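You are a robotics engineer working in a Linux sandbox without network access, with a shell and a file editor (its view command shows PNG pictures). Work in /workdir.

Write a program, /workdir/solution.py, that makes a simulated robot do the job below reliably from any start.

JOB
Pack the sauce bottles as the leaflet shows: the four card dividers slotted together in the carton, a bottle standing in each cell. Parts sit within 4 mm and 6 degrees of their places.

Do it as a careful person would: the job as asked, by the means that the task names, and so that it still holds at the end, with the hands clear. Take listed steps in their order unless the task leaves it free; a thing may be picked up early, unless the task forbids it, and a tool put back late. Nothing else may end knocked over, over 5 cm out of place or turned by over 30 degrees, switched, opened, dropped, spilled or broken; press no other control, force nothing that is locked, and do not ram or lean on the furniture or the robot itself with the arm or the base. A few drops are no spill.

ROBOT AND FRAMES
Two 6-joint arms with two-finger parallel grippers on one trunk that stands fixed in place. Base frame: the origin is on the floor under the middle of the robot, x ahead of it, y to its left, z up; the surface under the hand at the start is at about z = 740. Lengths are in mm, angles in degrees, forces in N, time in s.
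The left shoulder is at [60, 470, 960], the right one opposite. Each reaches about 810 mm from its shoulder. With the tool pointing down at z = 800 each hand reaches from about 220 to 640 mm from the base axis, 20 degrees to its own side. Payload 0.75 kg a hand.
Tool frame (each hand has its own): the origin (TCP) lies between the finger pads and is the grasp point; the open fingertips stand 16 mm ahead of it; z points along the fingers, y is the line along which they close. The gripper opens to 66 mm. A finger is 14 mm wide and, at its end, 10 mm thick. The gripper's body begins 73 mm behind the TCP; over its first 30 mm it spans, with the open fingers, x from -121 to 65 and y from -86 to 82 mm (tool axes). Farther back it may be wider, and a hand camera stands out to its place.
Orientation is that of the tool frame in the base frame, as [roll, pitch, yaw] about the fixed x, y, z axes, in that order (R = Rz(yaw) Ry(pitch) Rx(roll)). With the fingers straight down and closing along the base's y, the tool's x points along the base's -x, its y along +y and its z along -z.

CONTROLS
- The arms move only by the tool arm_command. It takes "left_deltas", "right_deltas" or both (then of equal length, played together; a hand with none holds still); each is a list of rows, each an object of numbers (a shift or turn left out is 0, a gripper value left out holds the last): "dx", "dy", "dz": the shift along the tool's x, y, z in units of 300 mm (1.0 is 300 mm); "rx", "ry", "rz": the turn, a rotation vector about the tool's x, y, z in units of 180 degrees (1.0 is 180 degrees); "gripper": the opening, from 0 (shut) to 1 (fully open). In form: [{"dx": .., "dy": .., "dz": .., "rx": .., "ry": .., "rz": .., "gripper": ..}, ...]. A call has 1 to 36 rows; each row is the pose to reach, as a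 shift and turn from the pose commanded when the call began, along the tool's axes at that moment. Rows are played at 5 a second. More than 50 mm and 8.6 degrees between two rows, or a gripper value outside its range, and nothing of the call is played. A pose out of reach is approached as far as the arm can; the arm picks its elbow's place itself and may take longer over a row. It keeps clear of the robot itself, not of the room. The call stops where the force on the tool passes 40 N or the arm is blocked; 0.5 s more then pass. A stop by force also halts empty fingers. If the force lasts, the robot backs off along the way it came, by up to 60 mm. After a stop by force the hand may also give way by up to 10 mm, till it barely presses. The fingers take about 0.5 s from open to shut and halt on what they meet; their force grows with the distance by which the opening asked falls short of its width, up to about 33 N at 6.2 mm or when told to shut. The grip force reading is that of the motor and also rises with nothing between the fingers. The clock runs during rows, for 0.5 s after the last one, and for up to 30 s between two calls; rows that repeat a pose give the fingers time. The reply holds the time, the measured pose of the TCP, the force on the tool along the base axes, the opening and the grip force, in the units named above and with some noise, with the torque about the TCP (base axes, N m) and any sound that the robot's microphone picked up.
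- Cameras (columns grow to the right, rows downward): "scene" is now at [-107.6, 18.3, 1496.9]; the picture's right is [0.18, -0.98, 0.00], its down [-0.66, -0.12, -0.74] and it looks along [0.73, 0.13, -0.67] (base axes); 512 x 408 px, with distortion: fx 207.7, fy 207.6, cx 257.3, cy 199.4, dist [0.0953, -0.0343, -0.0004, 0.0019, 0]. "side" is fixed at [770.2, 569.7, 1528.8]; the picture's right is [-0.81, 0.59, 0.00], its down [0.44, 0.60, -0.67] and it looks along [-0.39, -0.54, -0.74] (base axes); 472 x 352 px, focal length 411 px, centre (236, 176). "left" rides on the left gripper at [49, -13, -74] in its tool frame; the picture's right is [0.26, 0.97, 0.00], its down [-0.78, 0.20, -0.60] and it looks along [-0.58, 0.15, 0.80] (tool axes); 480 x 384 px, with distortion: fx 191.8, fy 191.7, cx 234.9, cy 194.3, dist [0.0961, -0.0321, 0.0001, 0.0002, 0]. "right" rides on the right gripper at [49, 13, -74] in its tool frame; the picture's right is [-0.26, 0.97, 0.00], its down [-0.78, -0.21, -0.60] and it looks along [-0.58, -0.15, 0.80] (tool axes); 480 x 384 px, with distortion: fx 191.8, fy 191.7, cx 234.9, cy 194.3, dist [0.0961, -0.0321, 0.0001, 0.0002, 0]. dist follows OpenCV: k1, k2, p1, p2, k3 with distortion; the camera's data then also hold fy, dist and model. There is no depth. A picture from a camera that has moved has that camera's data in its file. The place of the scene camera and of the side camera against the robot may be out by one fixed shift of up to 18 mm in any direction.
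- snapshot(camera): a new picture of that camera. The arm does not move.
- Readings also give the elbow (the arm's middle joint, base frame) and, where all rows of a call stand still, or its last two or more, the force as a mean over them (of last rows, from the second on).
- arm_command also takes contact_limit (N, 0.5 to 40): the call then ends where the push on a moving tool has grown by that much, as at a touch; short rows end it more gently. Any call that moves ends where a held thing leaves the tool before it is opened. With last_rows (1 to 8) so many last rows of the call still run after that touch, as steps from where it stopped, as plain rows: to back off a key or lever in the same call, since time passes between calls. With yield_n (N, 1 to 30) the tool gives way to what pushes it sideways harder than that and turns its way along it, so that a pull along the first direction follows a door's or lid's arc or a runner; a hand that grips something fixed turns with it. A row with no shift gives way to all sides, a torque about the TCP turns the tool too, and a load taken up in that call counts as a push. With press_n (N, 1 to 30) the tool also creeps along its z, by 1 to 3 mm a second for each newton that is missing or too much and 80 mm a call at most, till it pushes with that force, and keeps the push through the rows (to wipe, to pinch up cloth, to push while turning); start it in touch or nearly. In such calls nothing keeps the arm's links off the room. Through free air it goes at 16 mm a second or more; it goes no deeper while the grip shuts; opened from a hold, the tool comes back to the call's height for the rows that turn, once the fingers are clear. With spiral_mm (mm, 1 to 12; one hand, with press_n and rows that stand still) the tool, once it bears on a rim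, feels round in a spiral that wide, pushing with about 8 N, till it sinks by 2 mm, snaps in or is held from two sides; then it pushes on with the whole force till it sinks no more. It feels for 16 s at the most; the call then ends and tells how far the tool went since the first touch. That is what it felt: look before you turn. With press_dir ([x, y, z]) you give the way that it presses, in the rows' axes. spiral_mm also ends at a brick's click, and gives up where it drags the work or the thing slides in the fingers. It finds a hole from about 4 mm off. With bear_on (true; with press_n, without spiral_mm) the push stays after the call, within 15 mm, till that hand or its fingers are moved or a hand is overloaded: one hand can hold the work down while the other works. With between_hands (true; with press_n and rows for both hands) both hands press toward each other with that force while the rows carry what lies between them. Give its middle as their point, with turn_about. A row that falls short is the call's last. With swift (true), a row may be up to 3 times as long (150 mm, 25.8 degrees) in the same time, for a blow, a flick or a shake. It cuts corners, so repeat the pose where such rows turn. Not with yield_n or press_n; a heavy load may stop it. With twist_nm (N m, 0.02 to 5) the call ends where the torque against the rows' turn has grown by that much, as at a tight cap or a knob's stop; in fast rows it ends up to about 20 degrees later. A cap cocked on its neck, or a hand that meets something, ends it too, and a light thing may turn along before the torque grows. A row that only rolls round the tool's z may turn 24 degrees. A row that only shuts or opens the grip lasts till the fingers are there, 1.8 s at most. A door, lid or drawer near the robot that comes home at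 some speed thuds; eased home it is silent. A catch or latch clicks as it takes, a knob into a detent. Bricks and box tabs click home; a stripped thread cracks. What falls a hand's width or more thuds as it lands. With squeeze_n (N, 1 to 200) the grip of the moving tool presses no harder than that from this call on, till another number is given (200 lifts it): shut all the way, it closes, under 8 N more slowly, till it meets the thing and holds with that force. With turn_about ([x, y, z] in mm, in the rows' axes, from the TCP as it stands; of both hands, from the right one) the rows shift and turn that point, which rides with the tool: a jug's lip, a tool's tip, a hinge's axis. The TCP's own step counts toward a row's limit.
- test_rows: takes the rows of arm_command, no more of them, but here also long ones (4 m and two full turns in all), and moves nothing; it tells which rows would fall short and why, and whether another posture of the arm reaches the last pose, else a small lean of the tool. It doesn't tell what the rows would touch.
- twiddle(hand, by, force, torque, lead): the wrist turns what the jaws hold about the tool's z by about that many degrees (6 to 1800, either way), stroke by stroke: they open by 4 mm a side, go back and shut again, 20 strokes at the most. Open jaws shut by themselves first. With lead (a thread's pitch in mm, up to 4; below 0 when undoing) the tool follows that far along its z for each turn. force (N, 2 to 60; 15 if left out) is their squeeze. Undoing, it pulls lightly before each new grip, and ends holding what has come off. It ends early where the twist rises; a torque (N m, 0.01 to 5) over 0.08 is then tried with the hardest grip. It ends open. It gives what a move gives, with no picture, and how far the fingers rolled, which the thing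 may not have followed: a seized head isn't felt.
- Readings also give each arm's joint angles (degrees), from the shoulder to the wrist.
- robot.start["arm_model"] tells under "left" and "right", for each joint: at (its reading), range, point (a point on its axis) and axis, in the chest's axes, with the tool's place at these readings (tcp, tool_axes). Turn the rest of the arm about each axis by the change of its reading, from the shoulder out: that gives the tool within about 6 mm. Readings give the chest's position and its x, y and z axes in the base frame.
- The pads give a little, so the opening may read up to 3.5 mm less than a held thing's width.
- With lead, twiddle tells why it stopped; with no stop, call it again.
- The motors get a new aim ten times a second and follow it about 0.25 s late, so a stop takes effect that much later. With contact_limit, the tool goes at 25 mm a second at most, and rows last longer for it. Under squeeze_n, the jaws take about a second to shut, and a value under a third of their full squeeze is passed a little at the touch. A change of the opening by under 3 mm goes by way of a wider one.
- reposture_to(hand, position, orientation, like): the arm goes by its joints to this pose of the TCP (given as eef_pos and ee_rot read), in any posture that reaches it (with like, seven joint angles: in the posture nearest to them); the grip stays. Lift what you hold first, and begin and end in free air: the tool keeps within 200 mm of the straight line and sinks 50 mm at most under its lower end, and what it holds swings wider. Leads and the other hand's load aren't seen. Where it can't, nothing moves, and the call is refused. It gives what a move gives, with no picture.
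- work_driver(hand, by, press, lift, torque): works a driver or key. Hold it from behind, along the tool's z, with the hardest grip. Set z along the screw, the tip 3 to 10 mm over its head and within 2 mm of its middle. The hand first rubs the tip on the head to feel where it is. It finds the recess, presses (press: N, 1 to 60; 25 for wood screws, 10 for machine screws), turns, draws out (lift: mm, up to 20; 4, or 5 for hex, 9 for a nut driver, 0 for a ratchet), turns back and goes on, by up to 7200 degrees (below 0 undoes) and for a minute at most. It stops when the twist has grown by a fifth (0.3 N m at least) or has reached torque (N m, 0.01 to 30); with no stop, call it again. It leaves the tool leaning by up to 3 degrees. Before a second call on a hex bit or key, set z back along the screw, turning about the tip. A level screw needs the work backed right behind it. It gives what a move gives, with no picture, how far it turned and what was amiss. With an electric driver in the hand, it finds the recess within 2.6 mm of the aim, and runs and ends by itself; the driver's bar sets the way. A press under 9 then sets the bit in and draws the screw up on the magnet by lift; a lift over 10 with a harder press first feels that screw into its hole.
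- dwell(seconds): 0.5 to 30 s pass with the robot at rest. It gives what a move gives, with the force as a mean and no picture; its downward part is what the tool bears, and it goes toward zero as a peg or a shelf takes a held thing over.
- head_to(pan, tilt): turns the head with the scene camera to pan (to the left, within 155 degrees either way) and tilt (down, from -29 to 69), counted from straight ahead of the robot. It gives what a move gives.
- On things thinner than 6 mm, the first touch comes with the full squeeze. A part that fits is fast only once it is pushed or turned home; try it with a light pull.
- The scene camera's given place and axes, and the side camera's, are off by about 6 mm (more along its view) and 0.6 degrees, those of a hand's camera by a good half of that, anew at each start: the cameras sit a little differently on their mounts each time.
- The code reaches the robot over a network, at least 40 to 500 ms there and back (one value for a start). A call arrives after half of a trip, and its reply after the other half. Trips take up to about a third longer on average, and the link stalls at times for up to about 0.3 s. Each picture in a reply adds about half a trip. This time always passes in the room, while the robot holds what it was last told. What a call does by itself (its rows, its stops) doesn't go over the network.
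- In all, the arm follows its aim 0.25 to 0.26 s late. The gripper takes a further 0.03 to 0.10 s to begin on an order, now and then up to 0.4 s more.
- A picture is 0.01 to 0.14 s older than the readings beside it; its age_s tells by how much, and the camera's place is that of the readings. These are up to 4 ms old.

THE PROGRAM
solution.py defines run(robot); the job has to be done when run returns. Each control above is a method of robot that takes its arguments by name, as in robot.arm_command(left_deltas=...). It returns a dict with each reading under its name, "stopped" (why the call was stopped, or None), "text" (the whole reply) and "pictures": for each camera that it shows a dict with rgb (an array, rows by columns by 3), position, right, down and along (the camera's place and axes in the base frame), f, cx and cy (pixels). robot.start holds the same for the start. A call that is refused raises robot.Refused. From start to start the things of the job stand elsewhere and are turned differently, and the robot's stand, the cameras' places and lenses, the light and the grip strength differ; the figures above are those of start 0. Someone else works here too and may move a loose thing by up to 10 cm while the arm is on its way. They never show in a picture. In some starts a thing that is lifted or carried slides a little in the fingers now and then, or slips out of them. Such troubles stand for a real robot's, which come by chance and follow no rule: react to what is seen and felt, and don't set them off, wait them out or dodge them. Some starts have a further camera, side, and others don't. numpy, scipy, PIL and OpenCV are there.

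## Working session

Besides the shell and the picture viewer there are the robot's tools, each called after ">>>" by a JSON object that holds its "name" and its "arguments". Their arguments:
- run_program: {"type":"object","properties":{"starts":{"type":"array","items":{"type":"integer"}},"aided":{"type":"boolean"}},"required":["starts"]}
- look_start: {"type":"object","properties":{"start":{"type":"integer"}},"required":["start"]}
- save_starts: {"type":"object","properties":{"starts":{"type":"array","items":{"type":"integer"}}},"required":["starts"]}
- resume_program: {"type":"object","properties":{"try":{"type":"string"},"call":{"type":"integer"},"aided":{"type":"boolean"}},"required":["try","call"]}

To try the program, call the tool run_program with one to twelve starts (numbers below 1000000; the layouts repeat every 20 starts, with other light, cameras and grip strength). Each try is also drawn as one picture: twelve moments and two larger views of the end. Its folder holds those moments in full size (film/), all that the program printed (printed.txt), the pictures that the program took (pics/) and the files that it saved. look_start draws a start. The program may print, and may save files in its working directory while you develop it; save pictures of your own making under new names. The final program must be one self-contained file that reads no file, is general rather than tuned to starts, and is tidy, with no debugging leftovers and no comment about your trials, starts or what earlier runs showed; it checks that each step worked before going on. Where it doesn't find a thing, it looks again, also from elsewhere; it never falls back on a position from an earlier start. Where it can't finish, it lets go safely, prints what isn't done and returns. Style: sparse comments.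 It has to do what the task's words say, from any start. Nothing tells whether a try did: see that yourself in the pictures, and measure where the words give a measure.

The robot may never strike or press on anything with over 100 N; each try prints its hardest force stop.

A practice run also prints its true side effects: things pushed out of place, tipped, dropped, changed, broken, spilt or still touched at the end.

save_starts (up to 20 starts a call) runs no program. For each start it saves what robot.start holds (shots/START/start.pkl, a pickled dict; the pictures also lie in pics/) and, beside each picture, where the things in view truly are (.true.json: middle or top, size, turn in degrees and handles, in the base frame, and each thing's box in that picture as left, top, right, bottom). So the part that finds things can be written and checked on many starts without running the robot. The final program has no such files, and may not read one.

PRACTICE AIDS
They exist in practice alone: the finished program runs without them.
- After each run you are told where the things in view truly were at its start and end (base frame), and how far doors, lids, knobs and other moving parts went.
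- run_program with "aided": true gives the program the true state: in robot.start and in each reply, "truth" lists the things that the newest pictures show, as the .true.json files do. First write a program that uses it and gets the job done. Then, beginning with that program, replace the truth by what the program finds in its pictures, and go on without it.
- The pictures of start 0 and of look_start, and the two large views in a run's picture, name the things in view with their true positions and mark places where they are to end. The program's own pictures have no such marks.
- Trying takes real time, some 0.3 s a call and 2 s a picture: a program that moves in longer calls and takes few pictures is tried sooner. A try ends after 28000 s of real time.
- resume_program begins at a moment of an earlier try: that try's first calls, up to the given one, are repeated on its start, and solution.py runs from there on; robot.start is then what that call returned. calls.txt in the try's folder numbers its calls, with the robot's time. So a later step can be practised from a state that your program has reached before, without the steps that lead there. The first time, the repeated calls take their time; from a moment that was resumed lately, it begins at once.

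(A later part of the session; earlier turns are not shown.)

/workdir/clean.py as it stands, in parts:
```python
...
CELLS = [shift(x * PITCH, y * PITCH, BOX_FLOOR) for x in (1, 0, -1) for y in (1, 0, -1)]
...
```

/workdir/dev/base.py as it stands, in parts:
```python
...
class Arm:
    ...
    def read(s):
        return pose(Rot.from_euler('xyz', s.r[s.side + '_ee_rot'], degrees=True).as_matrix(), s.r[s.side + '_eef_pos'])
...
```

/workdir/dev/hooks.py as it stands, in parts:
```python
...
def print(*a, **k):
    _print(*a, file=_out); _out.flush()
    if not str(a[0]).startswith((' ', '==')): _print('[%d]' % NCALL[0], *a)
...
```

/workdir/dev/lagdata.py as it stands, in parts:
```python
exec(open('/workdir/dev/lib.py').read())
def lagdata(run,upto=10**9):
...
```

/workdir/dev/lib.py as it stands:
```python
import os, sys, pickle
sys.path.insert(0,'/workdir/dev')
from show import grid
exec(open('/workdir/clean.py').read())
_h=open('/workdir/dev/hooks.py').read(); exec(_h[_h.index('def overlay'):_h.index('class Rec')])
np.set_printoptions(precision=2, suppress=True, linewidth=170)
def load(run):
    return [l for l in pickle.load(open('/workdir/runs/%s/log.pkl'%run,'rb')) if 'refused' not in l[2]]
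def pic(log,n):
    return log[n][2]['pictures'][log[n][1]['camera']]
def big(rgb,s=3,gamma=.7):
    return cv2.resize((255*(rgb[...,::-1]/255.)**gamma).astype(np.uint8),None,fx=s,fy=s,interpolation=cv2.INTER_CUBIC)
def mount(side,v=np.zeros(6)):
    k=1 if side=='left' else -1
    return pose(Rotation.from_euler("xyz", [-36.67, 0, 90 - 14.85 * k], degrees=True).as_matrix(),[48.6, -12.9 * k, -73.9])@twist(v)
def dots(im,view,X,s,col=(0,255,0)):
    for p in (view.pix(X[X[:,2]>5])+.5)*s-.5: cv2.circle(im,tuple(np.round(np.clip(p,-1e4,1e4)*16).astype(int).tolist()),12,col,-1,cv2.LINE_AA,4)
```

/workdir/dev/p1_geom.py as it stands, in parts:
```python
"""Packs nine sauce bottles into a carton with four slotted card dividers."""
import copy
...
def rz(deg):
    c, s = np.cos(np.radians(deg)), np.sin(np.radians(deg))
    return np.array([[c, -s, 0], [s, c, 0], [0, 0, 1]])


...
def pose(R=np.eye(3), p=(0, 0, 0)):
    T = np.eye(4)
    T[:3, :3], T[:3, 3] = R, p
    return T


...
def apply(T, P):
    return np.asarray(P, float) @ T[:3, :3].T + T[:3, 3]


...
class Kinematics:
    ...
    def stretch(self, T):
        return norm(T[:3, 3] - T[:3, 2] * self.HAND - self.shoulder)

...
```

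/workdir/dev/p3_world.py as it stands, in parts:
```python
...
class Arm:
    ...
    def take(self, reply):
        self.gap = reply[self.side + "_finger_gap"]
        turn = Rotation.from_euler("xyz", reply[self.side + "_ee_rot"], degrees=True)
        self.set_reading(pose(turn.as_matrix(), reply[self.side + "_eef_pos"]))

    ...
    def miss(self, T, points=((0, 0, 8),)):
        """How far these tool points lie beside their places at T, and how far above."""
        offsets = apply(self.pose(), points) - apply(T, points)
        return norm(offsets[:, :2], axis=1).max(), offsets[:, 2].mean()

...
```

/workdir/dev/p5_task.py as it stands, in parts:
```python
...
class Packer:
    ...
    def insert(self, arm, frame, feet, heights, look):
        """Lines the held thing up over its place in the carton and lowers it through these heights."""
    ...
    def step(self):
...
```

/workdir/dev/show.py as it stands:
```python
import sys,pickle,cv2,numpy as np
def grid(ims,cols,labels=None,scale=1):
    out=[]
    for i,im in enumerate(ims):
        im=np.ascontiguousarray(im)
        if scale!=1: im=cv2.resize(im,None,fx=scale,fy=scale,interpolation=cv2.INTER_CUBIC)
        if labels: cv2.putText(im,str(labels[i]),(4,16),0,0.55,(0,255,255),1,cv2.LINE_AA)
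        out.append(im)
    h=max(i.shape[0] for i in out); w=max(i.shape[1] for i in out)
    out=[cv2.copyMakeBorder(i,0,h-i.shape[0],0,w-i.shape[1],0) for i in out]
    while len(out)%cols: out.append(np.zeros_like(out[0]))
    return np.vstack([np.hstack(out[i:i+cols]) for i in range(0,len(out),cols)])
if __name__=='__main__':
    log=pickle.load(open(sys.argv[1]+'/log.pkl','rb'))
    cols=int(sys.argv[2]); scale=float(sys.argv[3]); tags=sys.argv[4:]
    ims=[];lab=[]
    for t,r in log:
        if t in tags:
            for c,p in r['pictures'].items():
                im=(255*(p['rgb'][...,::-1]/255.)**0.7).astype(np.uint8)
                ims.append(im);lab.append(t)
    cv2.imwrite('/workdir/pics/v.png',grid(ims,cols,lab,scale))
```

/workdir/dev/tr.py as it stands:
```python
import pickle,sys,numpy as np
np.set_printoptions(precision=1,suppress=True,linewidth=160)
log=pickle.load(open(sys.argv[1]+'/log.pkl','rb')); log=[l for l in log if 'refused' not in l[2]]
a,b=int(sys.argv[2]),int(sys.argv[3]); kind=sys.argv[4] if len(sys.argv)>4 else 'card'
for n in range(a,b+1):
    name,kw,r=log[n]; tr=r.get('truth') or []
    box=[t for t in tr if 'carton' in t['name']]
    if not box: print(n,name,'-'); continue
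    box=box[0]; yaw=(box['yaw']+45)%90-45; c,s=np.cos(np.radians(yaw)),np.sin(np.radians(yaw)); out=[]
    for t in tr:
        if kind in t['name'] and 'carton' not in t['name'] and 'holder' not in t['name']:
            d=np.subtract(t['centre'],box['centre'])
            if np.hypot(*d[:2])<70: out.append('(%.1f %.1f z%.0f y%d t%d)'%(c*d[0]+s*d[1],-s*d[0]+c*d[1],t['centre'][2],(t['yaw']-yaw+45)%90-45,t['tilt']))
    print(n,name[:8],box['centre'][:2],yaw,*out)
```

```bash
cd /workdir; python dev/an.py '010*'; awk '/\[46\]/,/\[66\]/' runs/010_start11/dev.txt | cut -c1-150 | grep -v "bottle   \[" | head -50
```

```text
010_start10 calls 291 | cards 4 [1.3, 1.1] bottles 9 [2.4, 2.4, 1.9] tilt 0.0 | miss@172 11; "done"@290
010_start11 calls 362 | cards 4 [0.9, 0.7] bottles 9 [2.2, 1.8, 1.3] tilt 0.0 | box moved 59@30; box moved 62@70; draw_carton@6; set_down@16; draw_carton@29; set_down@40; draw_carton@54; "Looking again: the carton isn't where it was."@56; draw_carton@59; "done"@361
010_start12 calls 291 | cards 4 [1.0, 0.8] bottles 9 [2.5, 1.7, 1.5] tilt 0.0 | "done"@290
010_start13 calls 311 | cards 4 [1.0, 1.0] bottles 9 [2.2, 2.2, 1.4] tilt 0.0 | box moved 30@13; draw_carton@6; "done"@310
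010_start14 calls 287 | cards 4 [1.0, 0.0] bottles 9 [2.8, 2.2, 2.0] tilt 1.0 | "done"@286
010_start15 calls 286 | cards 4 [1.2, 0.8] bottles 9 [3.5, 2.5, 2.0] tilt 0.0 | "done"@285
010_start16 calls 322 | cards 4 [1.4, 1.0] bottles 9 [3.2, 2.4, 1.5] tilt 0.0 | "done"@321
010_start17 calls 299 | cards 4 [1.1, 0.1] bottles 9 [2.6, 2.4, 2.2] tilt 0.0 | "done"@298
010_start18 calls 315 | cards 4 [1.9, 1.4] bottles 9 [3.2, 2.6, 2.4] tilt 0.0 | box moved 47@16; draw_carton@6; "done"@314
010_start19 calls 345 | cards 4 [1.1, 1.1] bottles 9 [2.5, 2.3, 1.8] tilt 1.0 | box moved 60@57; draw_carton@6; set_down@15; draw_carton@27; set_down@35; miss@44 9; draw_carton@48; "done"@344
 [46] r go [ 548. -320.  770.] miss [-0.4 -1.1 -0.5] 0.1deg gap 21.2 F [1. 2. 2.]
 [47] r go [ 548. -320.  752.] miss [-1.1 -0.8 -0. ] 0.1deg gap 21.2 F [ 1. -1.  1.]
 [48] r go [ 548. -320.  743.] miss [1.  0.1 1.6] 0.3deg gap 21.2 F [-9. -3.  0.]
 [49] r go [ 548. -320.  739.] miss [0.4 0.1 2. ] 0.5deg gap 21.2 F [2. 0. 4.]
 [50] r go [ 548. -320.  736.] miss [1.  0.  4.8] 0.2deg gap 21.2 F [-2. -0.  8.]
 [51] r go [ 548. -320.  740.] miss [1.1 0.3 0.8] 0.3deg gap 21.2 F [3. 2. 6.]
 [52] r grip 34 gap 33.7
 [53] r go [ 546. -321.  878.] miss [0.9 0.4 0.9] 0.2deg gap 33.7 F [ 1.  1. -4.]
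 [54] view right
== draw_carton [] t=97
 [55] r go [ 503. -173.  901.] miss [-0.9  0.3  1.5] 0.1deg gap 21.9 F [-7. -6.  0.]
 [56] view right
     carton   [502. -96. 740.] sc 0.10 n 389 d [ 2.7 -2.5 -0.6 -0.4 -0.3 -0.4]
     carton   [502. -96. 740.] sc 0.15 n 292 d [23.8 17.9  2.6  0.5 -0.8  4.3]
Looking again: the carton isn't where it was.
== recover [] t=102
== survey [] t=102
 [57] r go [ 280. -380. 1082.] miss [1.  0.4 2.4] 0.5deg gap 21.9 F [-0.  1. -4.]
 [59] view scene
     carton   [502. -96. 740.] sc 0.05 n 783 d [ 0.   0.1 -0.  -0.   0.  -0. ]
     carton   [502. -96. 740.] sc 0.21 n 715 d [-3.9 18.5 -0.2 -0.   0.  -0. ]
     carton   [500. 135. 740.] sc 0.18 n 770 d [38.9 17.   0.1  0.   0.   5.3]
     carton   [440. -70. 740.] sc 0.82 n 689 d [ 8.5  4.9  0.4  0.  -0.   7.6]
     carton   [440. -70. 740.] sc 0.82 n 689 d [ 8.5  4.9  0.4  0.  -0.   7.6]
     rack     [503. 132. 740.] sc 0.83 n 607 d [-0.5 -0.5  0.1 -0.   0.   0. ]
== draw_carton [] t=108
 [60] l go [373. -66. 901.] miss [-0.1  0.5 -0.4] 0.2deg gap 22.3 F [-9. 15. -2.]
 [61] view left
     carton   [449. -66. 740.] sc 0.98 n 629 d [ 0.  -1.1  1.7 -0.1 -0.3  1. ]
 [62] l go [373. -66. 869.] miss [ 0.5  0.3 -2.4] 0.4deg gap 22.3 F [ 0. -1.  3.]
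 [63] view left
     carton   [449. -66. 740.] sc 0.96 n 510 d [-0.3 -0.   0.2  0.   0.1  0. ]
 [64] l go [373. -67. 869.] miss [ 0.3  1.3 -4.9] 0.5deg gap 22.3 F [ 11. -16.  -1.]
 [65] l go [373. -67. 869.] miss [-0.2 -0.8  0.7] 0.2deg gap 22.3 F [ 2. -3. -5.]
 [66] l go [373. -67. 841.] miss [-1.1 -0.2 -3.9] 0.3deg gap 22.3 F [ 1. -2.  2.]
```

```bash
cd /workdir && awk '/\[83\]/,/\[100\]/' runs/009_start0/dev.txt | cut -c1-130 | head -40; python - <<'E'
import re,glob
exec(open('/workdir/dev/lib.py').read())
# slides: change of the held thing's true place in the read tool frame between calls
for d in sorted(glob.glob('runs/009*'))+sorted(glob.glob('runs/010*')):
    log=load(d.split('/')[1]); out=[]; prev={}; bots=None
    for n,(name,kw,r) in enumerate(log):
        if 'left_eef_pos' not in r: continue
        for s in ('left','right'):
            T=pose(Rotation.from_euler('xyz',r[s+'_ee_rot'],degrees=True).as_matrix(),r[s+'_eef_pos'])
            g=r[s+'_finger_gap']
            kind='card div' if g<4 else 'sauce' if 19<g<21.6 else None
            c=[t for t in r.get('truth',[]) if kind and kind in t['name'] and norm(np.subtract(t['centre'],T[:3,3]))<75]
            if not c: prev.pop(s,None) if not kind else None; continue
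            t=min(c,key=lambda t:norm(np.subtract(t['centre'],T[:3,3]-[0,0,40])))
            v=apply(inv(T),t['centre'])
            if s in prev and norm(v-prev[s][0])>3.5+0.04*norm(T[:3,3]-prev[s][1]): out.append('%s@%d %s'%(kind[:4],n,(v-prev[s][0]).round().astype(int)))
            prev[s]=(v,T[:3,3])
    print(d[5:],out)
E
```

```text
 [83] view left
     rack     [470. 337. 740.] sc 0.81 n 276 d [ 0.6  0.1 -0.   0.  -0.  -0.1]
 [84] l go [532. 310. 816.] miss [0.5 0.1 0.2] 0.2deg gap 27.7 F [1. 0. 2.]
 [85] l grip 0 gap 1.9
 [86] l go [532. 310. 782.] miss [-0.1  0.7 -0.5] 0.2deg gap 1.9 F [ 1.  1. -4.]
 [87] l go [532. 311. 867.] miss [-0.2  0.5 -0.7] 0.3deg gap 1.9 F [ 1. -0. -5.]
== put_card [] t=140
 [88] l go [467.  90. 866.] miss [ 0.6 -0.4  0.4] 0.2deg gap 1.9 F [-7.  9. -0.]
 [89] view left
     carton   [461. 113. 740.] sc 0.85 n 600 d [ 0.2 -1.5  0.4 -0.2  0.1  0.3]
 [90] view right
     carton   [462. 113. 740.] sc 0.89 n 569 d [ 0.1  0.   0.  -0.   0.  -0. ]
     divider  [467.  91. 866.] sc 0.82 n 154 d [-0.9  0.1  0.9 -0.   0.6 -0.2]
 [91] l go [467.  90. 834.] miss [-0.2 -0.5 -0.5] 0.3deg gap 1.9 F [ 1. -0.  3.]
 [92] view left
     carton   [462. 113. 740.] sc 0.79 n 552 d [-0.2 -0.4  0.2 -0.1  0.  -0. ]
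 [93] view right
     carton   [462. 113. 740.] sc 0.86 n 490 d [-0.1 -0.  -0.  -0.   0.  -0. ]
     divider  [467.  90. 834.] sc 0.65 n 109 d [-0.4 -0.2 -1.3  0.   0.1 -0.1]
     divider  [467.  90. 834.] sc 0.85 n 113 d [-0.2 -0.1 -5.5  0.  -0.1 -0.1]
 [94] l go [467.  90. 834.] miss [ 0.5 -1.1  2. ] 0.3deg gap 1.9 F [ 5. -6. -3.]
 [95] l go [467.  90. 817.] miss [-0.8 -0.6 -0.2] 0.2deg gap 1.9 F [ 1. -0.  2.]
 [96] l go [467.  90. 796.] miss [-1.2 -0.6 -0.3] 0.2deg gap 1.9 F [ 1. -1.  3.]
 [97] l go [467.  90. 777.] miss [-1.2 -1.1  0.6] 0.5deg gap 1.9 F [ 1. -0.  2.]
 [98] l go [467.  90. 756.] miss [-1.7 -0.3 -1.5] 0.3deg gap 1.9 F [-2.  2.  2.]
 [99] l go [467.  90. 745.] miss [-1.9  0.8 -0.6] 0.5deg gap 1.9 F [-5.  3.  4.]
 [100] l grip 12 gap 11.8
009_start0 []
009_start1 ['card@67 [  3 -18  -2]', 'card@93 [  4 -16   0]', 'card@106 [-22  23   7]', 'sauc@158 [-12   0 -15]', 'sauc@159 [19  1 16]', 'sauc@254 [-6 -1 -7]', 'sauc@255 [10 17 12]']
009_start2 []
009_start4 ['sauc@234 [-13 -11   3]', 'sauc@271 [-24   2 -22]', 'sauc@272 [40  2 20]']
009_start5 []
009_start7 []
009_start8 []
009_start9 []
010_start10 ['card@62 [-5  9  1]']
010_start11 []
010_start12 []
010_start13 []
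010_start14 []
010_start15 []
010_start16 ['card@83 [ 6 10  6]', 'card@106 [ 5 10  7]']
010_start17 ['card@65 [ -1 -12  -9]', 'card@89 [ -1 -13  -9]', 'card@101 [-21  20  15]', 'card@102 [-2  0 -9]', 'sauc@118 [ 6 -3 -9]']
010_start18 []
010_start19 []
```

```bash
cd /workdir && cat >> dev/lib.py <<'E'
def held(run,s,a,b,kind):
    log=load(run); K=Kinematics(log[0][2],s); print(run,s)
    for n in range(a,b+1):
        name,kw,r=log[n]
        if s+'_eef_pos' not in r: continue
        T=pose(Rotation.from_euler('xyz',r[s+'_ee_rot'],degrees=True).as_matrix(),r[s+'_eef_pos'])
        c=[t for t in r.get('truth',[]) if kind in t['name'] and 'holder' not in t['name'] and 'carton' not in t['name']]
        if not c: continue
        t=min(c,key=lambda t:norm(np.subtract(t['centre'],T[:3,3]-[0,0,40])))
        print(' ',n,'st %.0f'%K.stretch(T),t['centre'],'d',apply(inv(T),t['centre']).round(),t['tilt'],'F',np.round(r[s+'_force']),'gap',r[s+'_finger_gap'],r['time_s'])
E
python - <<'E'
exec(open('/workdir/dev/lib.py').read())
held('010_start17','left',114,126,'sauce')
held('010_start17','right',114,126,'sauce')
held('009_start4','right',230,238,'sauce')
held('009_start4','left',230,238,'sauce')
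E
```

```text
010_start17 left
  114 st 579 [567.0, 37.0, 788.0] d [ 16. -11.  45.] 0 F [-1.  0.  2.] gap 41.9 152.0
  115 st 579 [567.0, 37.0, 788.0] d [ 16. -12.  43.] 0 F [ 7. -7.  5.] gap 20.8 153.2
  116 st 584 [566.0, 38.0, 828.0] d [ 15. -11.  44.] 1 F [ 1. -0. -7.] gap 20.8 154.8
  117 st 598 [567.0, 37.0, 913.0] d [15. -8. 44.] 1 F [-0. -1. -5.] gap 20.8 157.0
  118 st 587 [474.0, 41.0, 912.0] d [ 21. -11.  35.] 1 F [-10.  15.  -4.] gap 20.8 160.0
  120 st 579 [473.0, 38.0, 886.0] d [ 22. -13.  34.] 0 F [ 11. -15.  -0.] gap 20.8 162.1
  122 st 574 [473.0, 38.0, 863.0] d [ 22. -14.  34.] 0 F [ 2. -2.  2.] gap 20.8 164.1
  123 st 567 [473.0, 39.0, 825.0] d [ 22. -14.  35.] 0 F [ 2. -1.  2.] gap 20.8 165.8
  124 st 564 [472.0, 38.0, 802.0] d [ 24. -15.  34.] 0 F [-1.  0.  1.] gap 20.8 167.2
  125 st 563 [473.0, 38.0, 792.0] d [ 24. -15.  34.] 0 F [ 1. -1.  3.] gap 20.8 168.2
  126 st 563 [475.0, 37.0, 792.0] d [ 24. -17.  34.] 0 F [ 1. -1.  4.] gap 26.9 169.2
010_start17 right
  114 st 409 [359.0, -265.0, 788.0] d [-104.   94.  295.] 0 F [-3. -0. -3.] gap 65.8 152.0
  115 st 409 [359.0, -265.0, 788.0] d [-104.   94.  296.] 0 F [-2. -0. -4.] gap 65.8 153.2
  116 st 409 [359.0, -265.0, 788.0] d [-103.   94.  296.] 0 F [-2. -1. -2.] gap 65.8 154.8
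  117 st 409 [359.0, -265.0, 788.0] d [-103.   94.  296.] 0 F [-3. -1. -2.] gap 65.8 157.0
  118 st 409 [359.0, -265.0, 788.0] d [-103.   94.  296.] 0 F [-1.  1. -1.] gap 65.8 160.0
  120 st 410 [359.0, -265.0, 788.0] d [-102.   94.  297.] 0 F [-1.  0. -1.] gap 65.8 162.1
  122 st 410 [359.0, -265.0, 788.0] d [-102.   94.  297.] 0 F [-1.  1. -0.] gap 65.8 164.1
  123 st 410 [359.0, -265.0, 788.0] d [-102.   95.  297.] 0 F [-0.  1. -0.] gap 65.8 165.8
  124 st 410 [359.0, -265.0, 788.0] d [-102.   95.  297.] 0 F [-1.  0.  1.] gap 65.8 167.2
  125 st 410 [359.0, -265.0, 788.0] d [-102.   95.  297.] 0 F [ 0. -0. -1.] gap 65.8 168.2
  126 st 410 [359.0, -265.0, 788.0] d [-102.   95.  297.] 0 F [-0.  0.  0.] gap 65.8 169.2
009_start4 right
  230 st 549 [508.0, -86.0, 788.0] d [ 7. 10. 44.] 0 F [0. 1. 3.] gap 41.7 332.8
  231 st 549 [508.0, -86.0, 788.0] d [ 7. 10. 44.] 0 F [-1. -1.  4.] gap 21.0 334.1
  232 st 556 [508.0, -87.0, 828.0] d [ 7.  9. 44.] 0 F [-0.  1. -5.] gap 21.0 335.7
  233 st 580 [507.0, -89.0, 910.0] d [ 9.  9. 44.] 1 F [-9. -6. -5.] gap 21.0 338.0
  234 st 560 [316.0, 10.0, 913.0] d [-3. -1. 47.] 1 F [ -7. -11.  -3.] gap 21.0 341.9
  236 st 551 [315.0, 10.0, 882.0] d [-3. -2. 47.] 0 F [0. 2. 3.] gap 21.0 344.1
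  238 st 547 [315.0, 10.0, 861.0] d [-4. -2. 47.] 0 F [0. 1. 2.] gap 21.0 346.2
009_start4 left
  230 st 410 [361.0, 16.0, 792.0] d [-196. -290.  323.] 0 F [0. 0. 0.] gap 11.8 332.8
  231 st 410 [361.0, 16.0, 792.0] d [-196. -290.  323.] 0 F [-1.  1.  1.] gap 11.8 334.1
  232 st 410 [361.0, 16.0, 792.0] d [-196. -290.  323.] 0 F [ 0.  0. -0.] gap 11.8 335.7
  233 st 410 [361.0, 16.0, 792.0] d [-196. -290.  323.] 0 F [ 1.  0. -0.] gap 11.8 338.0
  234 st 410 [316.0, 10.0, 913.0] d [-162. -317.  201.] 1 F [-0.  0.  0.] gap 11.8 341.9
  236 st 410 [315.0, 10.0, 882.0] d [-160. -317.  232.] 0 F [-0.  0.  0.] gap 11.8 344.1
  238 st 410 [315.0, 10.0, 861.0] d [-159. -316.  253.] 0 F [ 1. -0. -0.] gap 11.8 346.2
```

```bash
cd /workdir && python - <<'E'
import re,glob,numpy as np
from numpy.linalg import norm
for d in sorted(glob.glob('runs/009*'))+sorted(glob.glob('runs/010*')):
    out=[];step='';low=[]
    for line in open(d+'/dev.txt'):
        m=re.match(r' \[(\d+)\]',line)
        if m: n=int(m[1])
        if line.startswith('=='): step=line.split()[1]
        m=re.match(r'     (\w+) +\[(.*?)\] sc ([\d.]+) n +(\d+) d \[(.*?)\]',line)
        if m:
            dv=np.array(m[5].split(),float); z=float(m[2].split()[2]); h=91 if m[1]=='bottle' else 72
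            g=dv[:3]+np.cross(np.radians(dv[3:]),[0,0,h])
            if z>800 and float(m[3])>.5 and (norm(g)>2.8 or norm(dv[3:])>2.2): out.append('%s@%d g%s r%.0f'%(m[1][:3],n,g.round().astype(int).tolist(),norm(dv[3:])))
            if step!='survey' and float(m[3])<.55 and int(m[4])>=20: low.append('%s@%d %s'%(m[1][:3],n,m[3]))
    print(d[5:],out,'LOW',low[:6])
E
```

```text
009_start0 ['div@93 g[0, 0, -6] r0'] LOW []
009_start1 ['div@95 g[-1, -1, -5] r0', 'bot@166 g[2, 0, 1] r6'] LOW ['car@161 0.29', 'car@161 0.27']
009_start2 ['div@108 g[-2, 1, 2] r0'] LOW ['bot@8 0.16', 'bot@8 0.21', 'bot@8 0.15', 'bot@194 0.08', 'bot@194 0.19', 'bot@194 0.07']
009_start4 ['div@18 g[2, 1, 2] r1', 'div@18 g[3, 0, 3] r0', 'div@90 g[-2, 1, 2] r1'] LOW []
009_start5 ['bot@153 g[-1, 0, -3] r1'] LOW []
009_start7 ['div@21 g[-1, 0, -3] r1'] LOW ['div@21 0.53', 'div@21 0.53', 'div@70 0.52', 'div@70 0.52', 'bot@290 0.48', 'bot@290 0.46']
009_start8 [] LOW ['div@22 0.54']
009_start9 [] LOW []
010_start10 [] LOW ['bot@162 0.53', 'bot@229 0.53', 'bot@289 0.52']
010_start11 [] LOW ['bot@18 0.22', 'bot@43 0.32', 'car@43 0.02', 'car@43 0.04', 'car@56 0.10', 'car@56 0.15']
010_start12 [] LOW ['bot@289 0.52', 'bot@289 0.52']
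010_start13 [] LOW ['bot@8 0.24', 'bot@8 0.17', 'bot@8 0.13', 'div@83 0.52', 'div@83 0.51']
010_start14 ['div@18 g[3, 0, 2] r1'] LOW ['div@21 0.45', 'div@21 0.44']
010_start15 [] LOW ['div@68 0.54', 'div@68 0.51', 'div@88 0.54']
010_start16 ['div@29 g[3, 0, 0] r3'] LOW ['div@21 0.44', 'div@21 0.47', 'div@29 0.48', 'div@29 0.51', 'div@38 0.42', 'div@38 0.44']
010_start17 [] LOW ['div@70 0.54', 'div@70 0.53', 'bot@233 0.54']
010_start18 [] LOW ['bot@9 0.11', 'bot@9 0.08', 'bot@9 0.11', 'div@87 0.46', 'div@87 0.46']
010_start19 [] LOW ['bot@51 0.25', 'bot@51 0.16', 'bot@51 0.20', 'bot@51 0.17']
```

```bash
cd /workdir && awk '/\[14\]/,/\[52\]/' runs/010_start16/dev.txt | cut -c1-120 | head -70; python - <<'E'
import cv2,sys
sys.path.insert(0,'dev')
from show import grid
fs=['010_start16/o021_right','010_start16/o029_right','010_start14/o021_right','010_start18/o087_right']
ims=[cv2.imread('runs/%s.jpg'%f)[0:480,180:780] for f in fs]
cv2.imwrite('pics/v.png',grid(ims,2,fs))
E
```

```text
 [14] l go [274. 294. 866.] miss [-1.8 -0.6 -0.4] 0.7deg gap 1.9 F [ 0.  1. -5.]
== put_card [] t=27
 [15] r go [ 287.  -58. 1027.] miss [ 1.2  0.  -1.4] 0.4deg gap 66.0 F [-2. -6. -1.]
 [16] l go [447.  81. 866.] miss [ 1.   1.5 -2.5] 0.6deg gap 1.9 F [-6.  6. -3.]
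 [17] view left
     carton   [424.  83. 740.] sc 0.92 n 388 d [ 3.7  0.6  0.6 -0.2 -0.1 -0.2]
  mount right 2 [ 2.77 -0.73  1.56  0.03 -0.1  -0.01]
 [18] view right
     carton   [425.  82. 740.] sc 0.86 n 544 d [ 9.4 -1.6 -7.9  0.   0.6 -1.3]
     divider  [447.  82. 863.] sc 0.72 n 172 d [ 1.7  0.4  0.5 -0.  -0.7  0.1]
 [19] l go [449.  82. 834.] miss [ 1.4 -0.2  1.5] 0.3deg gap 1.9 F [ 1. -2.  3.]
 [20] view left
     carton   [427.  83. 740.] sc 0.89 n 408 d [-0.1 -0.  -0.2  0.   0.1  0. ]
  mount right 3 [ 2.79 -0.73  1.56  0.04 -0.11 -0.01]
 [21] view right
     carton   [427.  83. 740.] sc 0.87 n 467 d [-0.2  0.1 -0.4 -0.1  0.2  0.1]
     divider  [451.  81. 835.] sc 0.44 n 160 d [ 0.9 -0.  -0.2 -0.2  0.5 -0. ]
     divider  [451.  81. 835.] sc 0.47 n 160 d [-1.3  0.  -1.2 -0.   3.4 -0.1]
 [22] l go [450.  82. 817.] miss [ 1.4 -0.1  0.8] 0.3deg gap 1.9 F [ 1. -2.  3.]
 [23] l go [450.  82. 796.] miss [0.7 0.3 0.1] 0.3deg gap 1.9 F [-1.  0.  2.]
 [24] l go [450.  82. 777.] miss [ 2.5 -1.9  6.6] 0.8deg gap 1.9 F [ 2. -1.  6.]
 [25] l go [450.  82. 777.] miss [ 2.2 -1.2  3.9] 0.7deg gap 1.9 F [ 9. -6. -0.]
 [26] l go [450.  82. 756.] miss [ 2.8 -2.8  7.6] 1.1deg gap 1.9 F [2. 0. 6.]
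 [27] l go [450.  82. 834.] miss [-1.8 -0.6 -1.1] 0.2deg gap 1.9 F [-0.  0. -5.]
 [28] view left
     carton   [427.  83. 740.] sc 0.89 n 406 d [-0.7 -0.4  0.2  0.   0.1 -0.4]
 [29] view right
     carton   [427.  83. 740.] sc 0.83 n 459 d [-0.9 -0.2 -0.3 -0.   0.1  0.1]
     divider  [448.  81. 833.] sc 0.48 n 159 d [ 0.2  0.  -0.1 -0.2  1.7 -0.2]
     divider  [448.  81. 833.] sc 0.51 n 158 d [-1.2  0.1 -0.3 -0.1  3.4 -0.2]
 [30] l go [449.  81. 834.] miss [0.7 0.1 1.4] 0.6deg gap 1.9 F [-8.  5. -0.]
 [31] l go [449.  81. 817.] miss [ 0.5 -0.1  1.5] 0.4deg gap 1.9 F [ 1. -2.  3.]
 [32] l go [449.  81. 796.] miss [1.1 0.5 0.9] 0.4deg gap 1.9 F [ 1. -1.  4.]
 [33] l go [449.  81. 777.] miss [ 2.4 -0.7  4.8] 0.7deg gap 1.9 F [ 1. -1.  5.]
 [34] l go [449.  81. 777.] miss [ 1.4 -1.1  2.8] 0.4deg gap 1.9 F [10. -7. -0.]
 [35] l go [449.  81. 756.] miss [ 2.9 -2.3  5.7] 0.8deg gap 1.9 F [ 2. -3.  4.]
 [36] l go [449.  81. 834.] miss [ 0.4 -0.4 -1.4] 0.2deg gap 1.9 F [-1.  1. -5.]
 [37] view left
     carton   [426.  83. 740.] sc 0.89 n 404 d [-0.1  0.1  0.1  0.   0.1 -0.1]
 [38] view right
     carton   [427.  83. 740.] sc 0.87 n 458 d [-0.5  0.5 -0.   0.   0.   0.1]
     divider  [450.  81. 833.] sc 0.42 n 156 d [ 0.3  0.1  0.1 -0.2  1.6 -0.1]
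     divider  [450.  81. 833.] sc 0.44 n 157 d [-0.8  0.1 -0.2 -0.1  3.2 -0.1]
 [39] l go [449.  82. 817.] miss [-0.1 -0.3  1.5] 0.3deg gap 1.9 F [ 3. -1.  3.]
 [40] l go [449.  82. 796.] miss [ 1.1 -0.8  1.1] 0.3deg gap 1.9 F [ 1. -2.  3.]
 [41] l go [449.  82. 777.] miss [ 2.1 -1.4  3.6] 0.5deg gap 1.9 F [ 2. -0.  5.]
 [42] l go [449.  82. 756.] miss [ 1.8 -2.8  4.3] 0.7deg gap 1.9 F [ 2. -2.  4.]
 [43] l go [449.  82. 745.] miss [ 1.1 -2.   4.4] 0.6deg gap 1.9 F [-1. -1.  6.]
 [44] l grip 12 gap 11.6
 [45] l go [449.  83. 874.] miss [ 0.   0.2 -1.1] 0.2deg gap 11.6 F [-1.  0. -4.]
 [46] view right
     carton   [426.  83. 740.] sc 0.86 n 454 d [ 1.9 -2.4  0.  -0.1 -0.  -0.4]
     divider  [451.  80. 744.] sc 0.57 n 123 d [-0.2 -0.1 -1.1 -0.  -0.3 -0.1]
     divider  [451.  80. 744.] sc 0.60 n 122 d [-0.4 -0.2 -1.1 -0.1 -0.2 -0.2]
   trail [[0.25, 0.4, 0.39, 0.12, 0.11, 0.34], [-0.36, -0.21, -0.21, -0.2, -0.18, -0.51]]
== take_card [] t=77
 [47] l go [323. 284. 877.] miss [ 1.5 -0.4  1.5] 0.2deg gap 27.7 F [ 6. -4. -2.]
 [48] view left
     rack     [345. 281. 740.] sc 0.79 n 520 d [-0.6 -1.4  0.4  0.1  0.3 -0.3]
 [49] l go [322. 284. 844.] miss [-1.2 -0.1  0.8] 0.1deg gap 27.7 F [1. 0. 4.]
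 [50] view left
     rack     [345. 281. 740.] sc 0.78 n 393 d [-0.1  0.2  0.1  0.2  0.2 -0.1]
 [51] l go [322. 284. 816.] miss [0.5 0.1 1.3] 0.4deg gap 27.7 F [ 3. -0.  3.]
 [52] l grip 0 gap 1.9
```

View /workdir/pics/v.png

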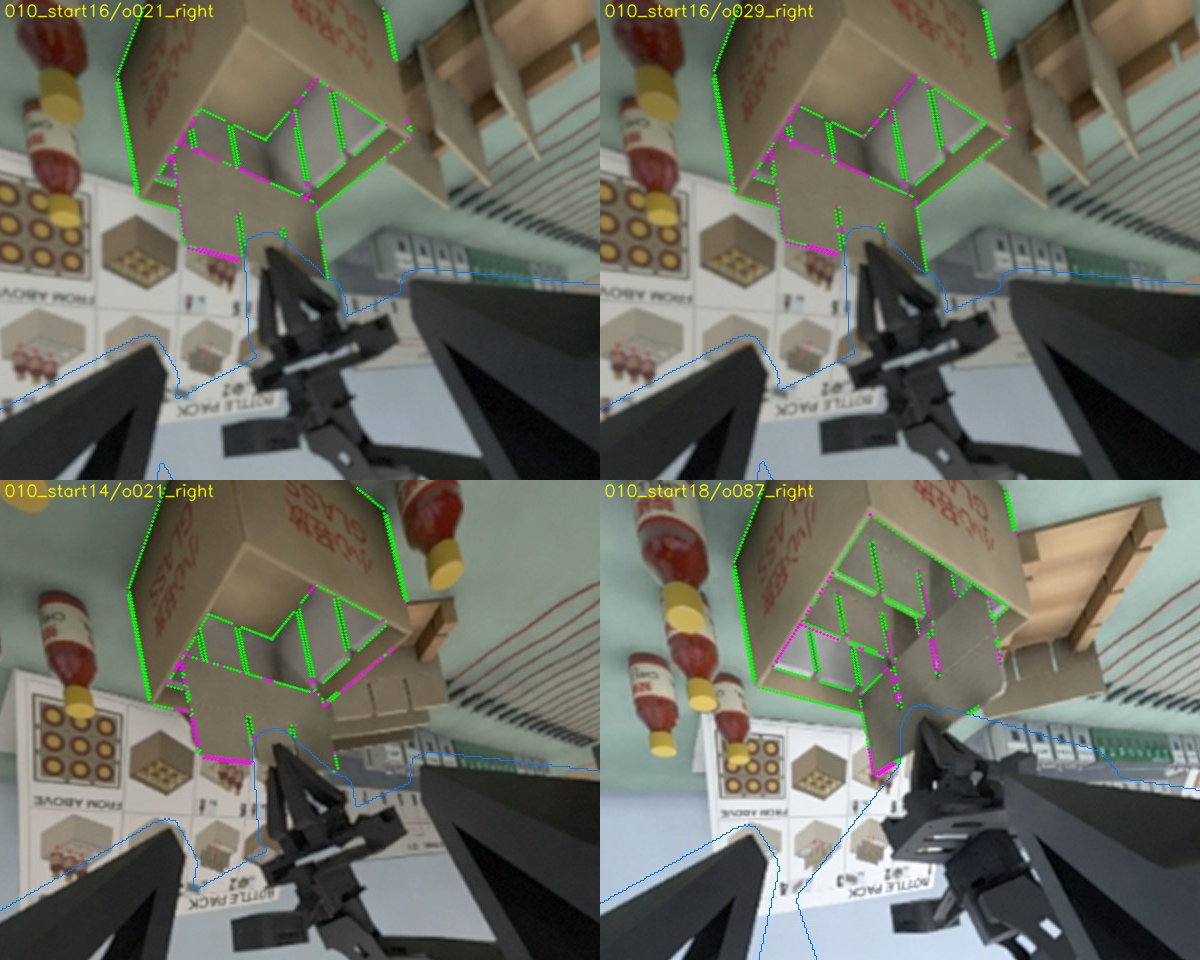

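```bash
cd /workdir && python dev/tr.py runs/010_start16 17 46 card | grep -v snapshot | cut -c1-100; python - <<'E'
import re,glob,numpy as np
# blocked events during lowering in all runs
for d in sorted(glob.glob('runs/009*'))+sorted(glob.glob('runs/010*')):
    out=[];step=''
    for line in open(d+'/dev.txt'):
        if line.startswith('=='): step=line.split()[1]
        m=re.match(r' \[(\d+)\] (\w) go \[(.*?)\] miss \[(.*?)\]',line)
        if m and step in('put_card','put_bottle'):
            z=float(m[3].split()[2]); ms=np.array(m[4].split(),float)
            if z<820 and ms[2]>3.2: out.append('%s@%s z%d %s'%(step[4],m[1],z-744,ms.round().astype(int).tolist()))
    print(d[5:],out)
E
```

```text
19 arm_comm [433.0, 84.0] -4.0 (24.2 -1.3 z873 y-1 t3)
22 arm_comm [433.0, 84.0] -4.0 (24.2 -1.3 z855 y0 t3)
23 arm_comm [434.0, 84.0] -4.0 (22.1 -0.5 z833 y0 t3)
24 arm_comm [434.0, 82.0] -5.0 (23.1 0.0 z821 y0 t3)
25 arm_comm [434.0, 83.0] -5.0 (23.2 -1.0 z818 y1 t3)
26 arm_comm [435.0, 81.0] -5.0 (22.1 -0.1 z801 y0 t2)
27 arm_comm [432.0, 83.0] -5.0 (22.1 -0.1 z870 y0 t3)
30 arm_comm [432.0, 83.0] -5.0 (23.1 0.0 z873 y0 t3)
31 arm_comm [432.0, 84.0] -5.0 (23.2 -1.0 z856 y0 t3)
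32 arm_comm [432.0, 84.0] -5.0 (23.2 -1.0 z834 y0 t3)
33 arm_comm [433.0, 83.0] -5.0 (24.1 0.1 z819 y0 t3)
34 arm_comm [433.0, 82.0] -5.0 (23.1 0.0 z817 y0 t3)
35 arm_comm [433.0, 81.0] -5.0 (24.1 0.1 z799 y0 t2)
36 arm_comm [432.0, 84.0] -5.0 (23.2 -1.0 z870 y0 t3)
39 arm_comm [431.0, 84.0] -5.0 (23.2 -1.0 z856 y0 t3)
40 arm_comm [432.0, 83.0] -5.0 (23.2 -1.0 z835 y0 t3)
41 arm_comm [433.0, 82.0] -5.0 (23.1 0.0 z818 y0 t2)
42 arm_comm [433.0, 81.0] -5.0 (23.1 0.0 z798 y0 t2)
43 arm_comm [433.0, 81.0] -5.0 (22.1 -0.1 z787 y0 t2)
44 arm_comm [433.0, 81.0] -5.0 (22.0 0.9 z784 y0 t0)
45 arm_comm [433.0, 81.0] -5.0 (22.0 0.9 z784 y0 t0)
009_start0 []
009_start1 []
009_start2 ['c@38 z74 [1, 0, 4]', 'c@63 z74 [3, -1, 5]', 'c@113 z73 [0, -1, 4]', 'b@160 z2 [1, 1, 4]']
009_start4 []
009_start5 []
009_start7 []
009_start8 ['c@101 z73 [0, -1, 3]']
009_start9 ['b@277 z72 [1, 2, 7]']
010_start10 []
010_start11 ['b@190 z72 [0, 2, 4]']
010_start12 []
010_start13 []
010_start14 []
010_start15 []
010_start16 ['c@24 z33 [2, -2, 7]', 'c@25 z33 [2, -1, 4]', 'c@26 z12 [3, -3, 8]', 'c@33 z33 [2, -1, 5]', 'c@35 z12 [3, -2, 6]', 'c@41 z33 [2, -1, 4]', 'c@42 z12 [2, -3, 4]', 'c@43 z1 [1, -2, 4]']
010_start17 ['c@97 z73 [0, -1, 5]']
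010_start18 ['b@202 z72 [0, 2, 4]']
010_start19 []
```

```bash
cd /workdir && awk '/\[5\]/,/\[15\]/' runs/010_start16/dev.txt | cut -c1-120 | head -30; python - <<'E'
exec(open('/workdir/dev/lib.py').read())
held('010_start16','left',9,20,'card div')
held('010_start16','left',50,60,'card div')
log=load('010_start16')
print([(n,t['centre'],t['yaw']) for n in (4,9,11,12,13,14,47,53,54,75,100,130) for t in log[n][2].get('truth',[]) if 'holder' in t['name']])
E
```

```text
 [5] l go [349. 300. 933.] miss [-0.   1.2 -1.5] 0.4deg gap 66.0 F [-7.  2. -1.]
  mount left 1 [ 0.27 -1.29  7.38 -0.01  0.1  -0.32]
 [6] view left
     rack     [341. 285. 740.] sc 0.80 n 743 d [-8.8 18.1 -5.   2.5  2.2 -2.6]
  slots [np.float32(0.35883045), np.float32(1.6237931), np.float32(0.024459362), np.float32(0.02696848)] [0, 1]
     carton   [425.  85. 740.] sc 0.89 n 520 d [-0.7  2.1 -5.4  1.4  0.   0.4]
== take_card [] t=14
 [7] l go [276. 292. 877.] miss [ 0.7 -1.2  0.3] 0.4deg gap 27.9 F [ 6. -2. -1.]
 [8] view left
     rack     [342. 281. 740.] sc 0.81 n 552 d [-0.8  0.2  0.3  0.1  0.1 -0.2]
 [9] l go [276. 292. 844.] miss [-0.7  0.5 -0.6] 0.3deg gap 27.9 F [ 1. -2.  3.]
 [10] view left
     rack     [343. 281. 740.] sc 0.81 n 394 d [-0.3  0.3  0.3  0.   0.1 -0.1]
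 [11] l go [276. 292. 816.] miss [-0.6  1.  -0.9] 0.4deg gap 27.9 F [1. 0. 3.]
 [12] l grip 0 gap 1.9
 [13] l go [276. 292. 782.] miss [-2.6  1.5 -1.3] 0.7deg gap 1.9 F [ 0.  0. -6.]
 [14] l go [274. 294. 866.] miss [-1.8 -0.6 -0.4] 0.7deg gap 1.9 F [ 0.  1. -5.]
== put_card [] t=27
 [15] r go [ 287.  -58. 1027.] miss [ 1.2  0.  -1.4] 0.4deg gap 66.0 F [-2. -6. -1.]
010_start16 left
  9 st 266 [286.0, 293.0, 786.0] d [17.  2. 60.] 0 F [ 1. -2.  3.] gap 27.9 19.3
  11 st 260 [286.0, 293.0, 786.0] d [ 8.  4. 33.] 0 F [1. 0. 3.] gap 27.9 21.5
  12 st 260 [285.0, 293.0, 786.0] d [ 8.  1. 33.] 0 F [-0. -1.  5.] gap 1.9 22.8
  13 st 267 [282.0, 294.0, 821.0] d [ 8.  1. 33.] 0 F [ 0.  0. -6.] gap 1.9 24.4
  14 st 306 [281.0, 293.0, 907.0] d [ 7. -0. 33.] 1 F [ 0.  1. -5.] gap 1.9 26.8
  15 st 307 [281.0, 293.0, 908.0] d [ 7. -1. 33.] 0 F [-0.  1. -4.] gap 1.9 30.3
  16 st 534 [454.0, 83.0, 902.0] d [14. -1. 31.] 1 F [-6.  6. -3.] gap 1.9 34.3
  19 st 527 [457.0, 81.0, 873.0] d [12. -1. 34.] 3 F [ 1. -2.  3.] gap 1.9 37.5
010_start16 left
  51 st 301 [329.0, 286.0, 786.0] d [10.  2. 35.] 0 F [ 3. -0.  3.] gap 27.7 85.6
  52 st 301 [328.0, 286.0, 786.0] d [10.  2. 34.] 0 F [-1.  1.  2.] gap 1.9 86.9
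  53 st 310 [329.0, 286.0, 822.0] d [ 9.  1. 34.] 0 F [-1.  0. -6.] gap 1.9 88.4
  54 st 343 [328.0, 286.0, 907.0] d [ 9. -1. 33.] 0 F [-1.  0. -5.] gap 1.9 90.8
  55 st 343 [328.0, 286.0, 907.0] d [ 9. -1. 33.] 0 F [ 0.  0. -4.] gap 1.9 91.7
  56 st 502 [408.0, 85.0, 904.0] d [15. -2. 33.] 0 F [-7.  9. -2.] gap 1.9 95.3
  59 st 493 [409.0, 84.0, 873.0] d [15. -2. 33.] 0 F [ 1. -2.  2.] gap 1.9 98.6
[(4, [352.0, 282.0, 755.0], -100.0), (9, [352.0, 282.0, 755.0], -100.0), (11, [352.0, 282.0, 755.0], -100.0), (12, [352.0, 282.0, 755.0], -100.0), (13, [351.0, 282.0, 755.0], -100.0), (14, [351.0, 282.0, 755.0], -100.0), (47, [351.0, 282.0, 755.0], -100.0), (53, [349.0, 283.0, 755.0], -100.0), (54, [349.0, 283.0, 755.0], -100.0), (75, [349.0, 283.0, 755.0], -100.0), (100, [349.0, 283.0, 755.0], -100.0), (130, [348.0, 283.0, 755.0], -100.0)]
```

```bash
cd /workdir && python - <<'E'
exec(open('/workdir/dev/lib.py').read())
held('009_start0','left',85,99,'card div')
# all changes of in-hand place over short moves with a held thing
import glob
for d in sorted(glob.glob('runs/009*'))+sorted(glob.glob('runs/010*')):
    log=load(d.split('/')[1]); out=[]; prev={}
    for n,(name,kw,r) in enumerate(log):
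        if 'left_eef_pos' not in r: continue
        for s in ('left','right'):
            T=pose(Rotation.from_euler('xyz',r[s+'_ee_rot'],degrees=True).as_matrix(),r[s+'_eef_pos'])
            g=r[s+'_finger_gap']
            kind='card div' if g<4 else 'sauce' if 19<g<21.6 else None
            if not kind: prev.pop(s,None); continue
            c=[t for t in r.get('truth',[]) if kind in t['name'] and norm(np.subtract(t['centre'],T[:3,3]))<60]
            if len(c)!=1: prev.pop(s,None); continue
            t=c[0]; v=apply(inv(T),t['centre']); tl=min(t['tilt'],180-t['tilt'])
            if s in prev and norm(T[:3,3]-prev[s][1])<100 and T[2,3]>860 and (abs((v-prev[s][0])[2])>2.2 or abs(tl-prev[s][2])>=2): out.append('%s@%d %s t%d'%(kind[:4],n,(v-prev[s][0]).round().astype(int).tolist(),tl-prev[s][2]))
            prev[s]=(v,T[:3,3],tl)
    print(d[5:],out)
E
```

```text
009_start0 left
  85 st 511 [533.0, 302.0, 786.0] d [12. -3. 37.] 180 F [-3.  2.  5.] gap 1.9 136.4
  86 st 516 [533.0, 303.0, 821.0] d [13. -3. 37.] 180 F [ 1.  1. -4.] gap 1.9 137.9
  87 st 536 [533.0, 303.0, 907.0] d [14. -3. 37.] 179 F [ 1. -0. -5.] gap 1.9 140.3
  88 st 548 [465.0, 82.0, 906.0] d [ 8.  2. 34.] 179 F [-7.  9. -0.] gap 1.9 145.8
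  91 st 539 [466.0, 81.0, 870.0] d [ 9.  1. 37.] 180 F [ 1. -0.  3.] gap 1.9 149.6
  94 st 540 [466.0, 81.0, 876.0] d [10.  2. 39.] 179 F [ 5. -6. -3.] gap 1.9 153.2
  95 st 535 [465.0, 81.0, 857.0] d [10.  1. 39.] 179 F [ 1. -0.  2.] gap 1.9 154.5
  96 st 530 [465.0, 81.0, 835.0] d [10.  1. 40.] 179 F [ 1. -1.  3.] gap 1.9 155.9
  97 st 526 [465.0, 81.0, 817.0] d [10.  1. 40.] 179 F [ 1. -0.  2.] gap 1.9 157.3
  98 st 524 [464.0, 82.0, 794.0] d [10.  1. 39.] 180 F [-2.  2.  2.] gap 1.9 158.9
  99 st 523 [464.0, 83.0, 784.0] d [10.  1. 39.] 180 F [-5.  3.  4.] gap 1.9 160.1
009_start0 ['card@91 [1, -1, 3] t-1']
009_start1 ['sauc@158 [-12, 0, -15] t1', 'sauc@159 [19, 1, 16] t1', 'sauc@167 [0, 0, 1] t-5', 'sauc@254 [-6, -1, -7] t1']
009_start2 []
009_start4 ['sauc@271 [-24, 2, -22] t3']
009_start5 []
009_start7 []
009_start8 []
009_start9 []
010_start10 ['sauc@276 [1, 0, 0] t2']
010_start11 ['card@155 [0, 0, 0] t4', 'sauc@185 [0, 1, 1] t2']
010_start12 ['sauc@132 [-1, 0, 1] t5', 'sauc@153 [0, 0, 0] t2']
010_start13 ['sauc@230 [1, -1, -1] t2']
010_start14 ['sauc@277 [1, 0, 3] t0']
010_start15 ['sauc@112 [-1, 1, 0] t4']
010_start16 ['card@19 [-2, 0, 2] t2', 'sauc@176 [-1, -1, 0] t2', 'sauc@266 [0, 0, -1] t2']
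010_start17 ['sauc@118 [6, -3, -9] t0', 'sauc@262 [0, 0, -1] t4']
010_start18 []
010_start19 []
```

```bash
cd /workdir && cat > dev/off.py <<'E'
import re,glob,sys
exec(open('/workdir/dev/lib.py').read())
rows=[]
def rel(r,cell):
    tr=r.get('truth') or []; box=[t for t in tr if 'carton' in t['name']]
    if not box: return None
    box=box[0]; yaw=(box['yaw']+45)%90-45
    c=[(rz(-yaw)@np.subtract(t['centre'],box['centre']))[:2]-CELLS[cell][:2,3] for t in tr if 'sauce' in t['name'] and t['centre'][2]<800]
    c=[v for v in c if norm(v)<8]
    return (c[0],yaw) if c else None
for d in [d for a in sys.argv[1:] for d in sorted(glob.glob('/workdir/runs/'+a))]:
    log=load(d.split('/')[-1]); cell=-1; step=''
    for line in open(d+'/dev.txt'):
        if line.startswith('=='): step=line.split()[1]; rel_n=None
        m=re.match(r' \[(\d+)\] (\w) go \[(.*?)\] miss \[(.*?)\]',line)
        if m and step=='put_bottle' and rel_n is None: miss=np.array(m[4].split(),float); n0=int(m[1])
        m=re.match(r' \[(\d+)\] (\w) grip 27',line)
        if m and step=='put_bottle': rel_n=int(m[1]); cell+=1; side=m[2]
        m=re.match(r'     bottle +\[(.*?)\] sc ([\d.]+) n +(\d+) d \[(.*?)\]',line)
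        if m and step=='put_bottle' and rel_n and cell<9:
            dv=np.array(m[4].split(),float); g=dv[:3]+np.cross(np.radians(dv[3:]),[0,0,88])
            a,b=rel(log[n0][2],cell),rel(log[rel_n+2][2],cell)
            if a and b: rows.append(np.r_[(rz(-a[1])@miss)[:2],a[0],b[0],g[:2],g[2],float(m[2]),side=='l',cell,miss[2]])
            rel_n=0
R=np.array(rows); print(len(R))
print('miss rms',R[:,:2].std(0),'mean',R[:,:2].mean(0))
print('true before release rms',R[:,2:4].std(0),'after',R[:,4:6].std(0),'mean',R[:,4:6].mean(0))
print('true-miss rms',(R[:,2:4]-R[:,:2]).std(0),'release shift',(R[:,4:6]-R[:,2:4]).std(0))
print('seen-true rms',(R[:,6:8]-R[:,4:6]).std(0),'mean',(R[:,6:8]-R[:,4:6]).mean(0),'slope',np.polyfit(R[:,4:6].ravel(),R[:,6:8].ravel(),1),'z',R[:,8].mean(),R[:,8].std(),np.abs(R[:,8]).max(),'min score',np.sort(R[:,9])[:4])
for s in (0,1): print('left' if s else 'right',(R[:,10]==s).sum(),'true-miss mean',(R[:,2:4]-R[:,:2])[R[:,10]==s].mean(0),'shift',(R[:,4:6]-R[:,2:4])[R[:,10]==s].mean(0))
print(R[np.argsort(-norm(R[:,4:6],axis=1))[:8]].round(1))
E
python dev/off.py '009*' '010*'
```

```text
160
miss rms [0.87 0.85] mean [-0.05 -0.22]
true before release rms [1.24 1.16] after [1.25 1.15] mean [-0.05 -0.32]
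true-miss rms [0.9  0.81] release shift [0.7  0.69]
seen-true rms [0.74 0.83] mean [-0.44 -0.05] slope [ 0.79 -0.28] z 0.9100000000000001 1.0651408357583518 4.2 min score [0.48 0.52 0.52 0.53]
right 115 true-miss mean [0.16 0.  ] shift [-0.13 -0.11]
left 45 true-miss mean [-0.02 -0.  ] shift [-0.06 -0.06]
[[ 0.7 -1.8 -0.8 -1.3 -4.3  2.3 -2.2  3.  -1.2  0.8  1.   0.   1.3]
 [-0.2  0.1 -1.7 -0.  -2.5 -2.1 -2.3 -2.   1.1  0.7  0.   2.   1.7]
 [ 2.6  1.6  1.5  2.   2.5  2.1  2.3  1.9  0.3  0.7  0.   5.   0.6]
 [-1.5 -1.6 -3.2 -0.1 -3.2 -0.1 -3.3 -2.   2.7  0.6  0.   5.  -1.3]
 [ 1.  -1.2  2.1 -2.3  2.1 -2.3  1.9 -1.8 -0.3  0.8  0.   1.  -1.3]
 [ 1.1 -1.3 -0.9 -2.1  0.2 -3.  -0.9 -3.3  1.8  0.6  0.   4.   0.1]
 [-0.6 -2.8  0.5 -3.   0.5 -3.  -0.5 -2.9  0.3  0.9  0.   4.  -1.5]
 [-1.4  1.  -2.5  1.5 -2.5  1.5 -1.3  1.4  0.   0.8  1.   2.  -1.2]]
```

```bash
cd /workdir && python - <<'E'
import re,glob,numpy as np
np.set_printoptions(precision=2,suppress=True,linewidth=150)
R=[]
for d in sorted(glob.glob('runs/009*'))+sorted(glob.glob('runs/010*')):
    rel=False
    for line in open(d+'/dev.txt'):
        if line.startswith('=='): rel=False
        if re.match(r' \[(\d+)\] l grip 12',line): rel=True
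        m=re.match(r'     divider +\[(.*?)\] sc ([\d.]+) n +(\d+) d \[(.*?)\]',line)
        if m and rel: R.append(np.r_[np.array(m[4].split(),float),float(m[2]),int(m[3])]); rel=False
R=np.array(R); print(len(R)); print(R.mean(0),R.std(0),R.min(0),R.max(0),sep='\n')
E
python - <<'E'
exec(open('/workdir/dev/lib.py').read())
log=load('010_start16')
ims=[big(pic(log,n)['rgb'],2)[0:460,150:810] for n in (6,48,97,98) if log[n][0]=='snapshot']
cv2.imwrite('/workdir/pics/v.png',grid(ims[:2],2,['a','b']))
E
```

```text
72
[ -0.12  -0.     0.25   0.04   0.27  -0.06   0.77 102.56]
[ 0.33  0.11  0.63  0.21  0.6   0.1   0.08 32.13]
[-1.1  -0.3  -1.1  -0.6  -1.3  -0.3   0.53 20.  ]
[  0.8    0.3    2.1    0.7    1.7    0.2    0.93 153.  ]
```

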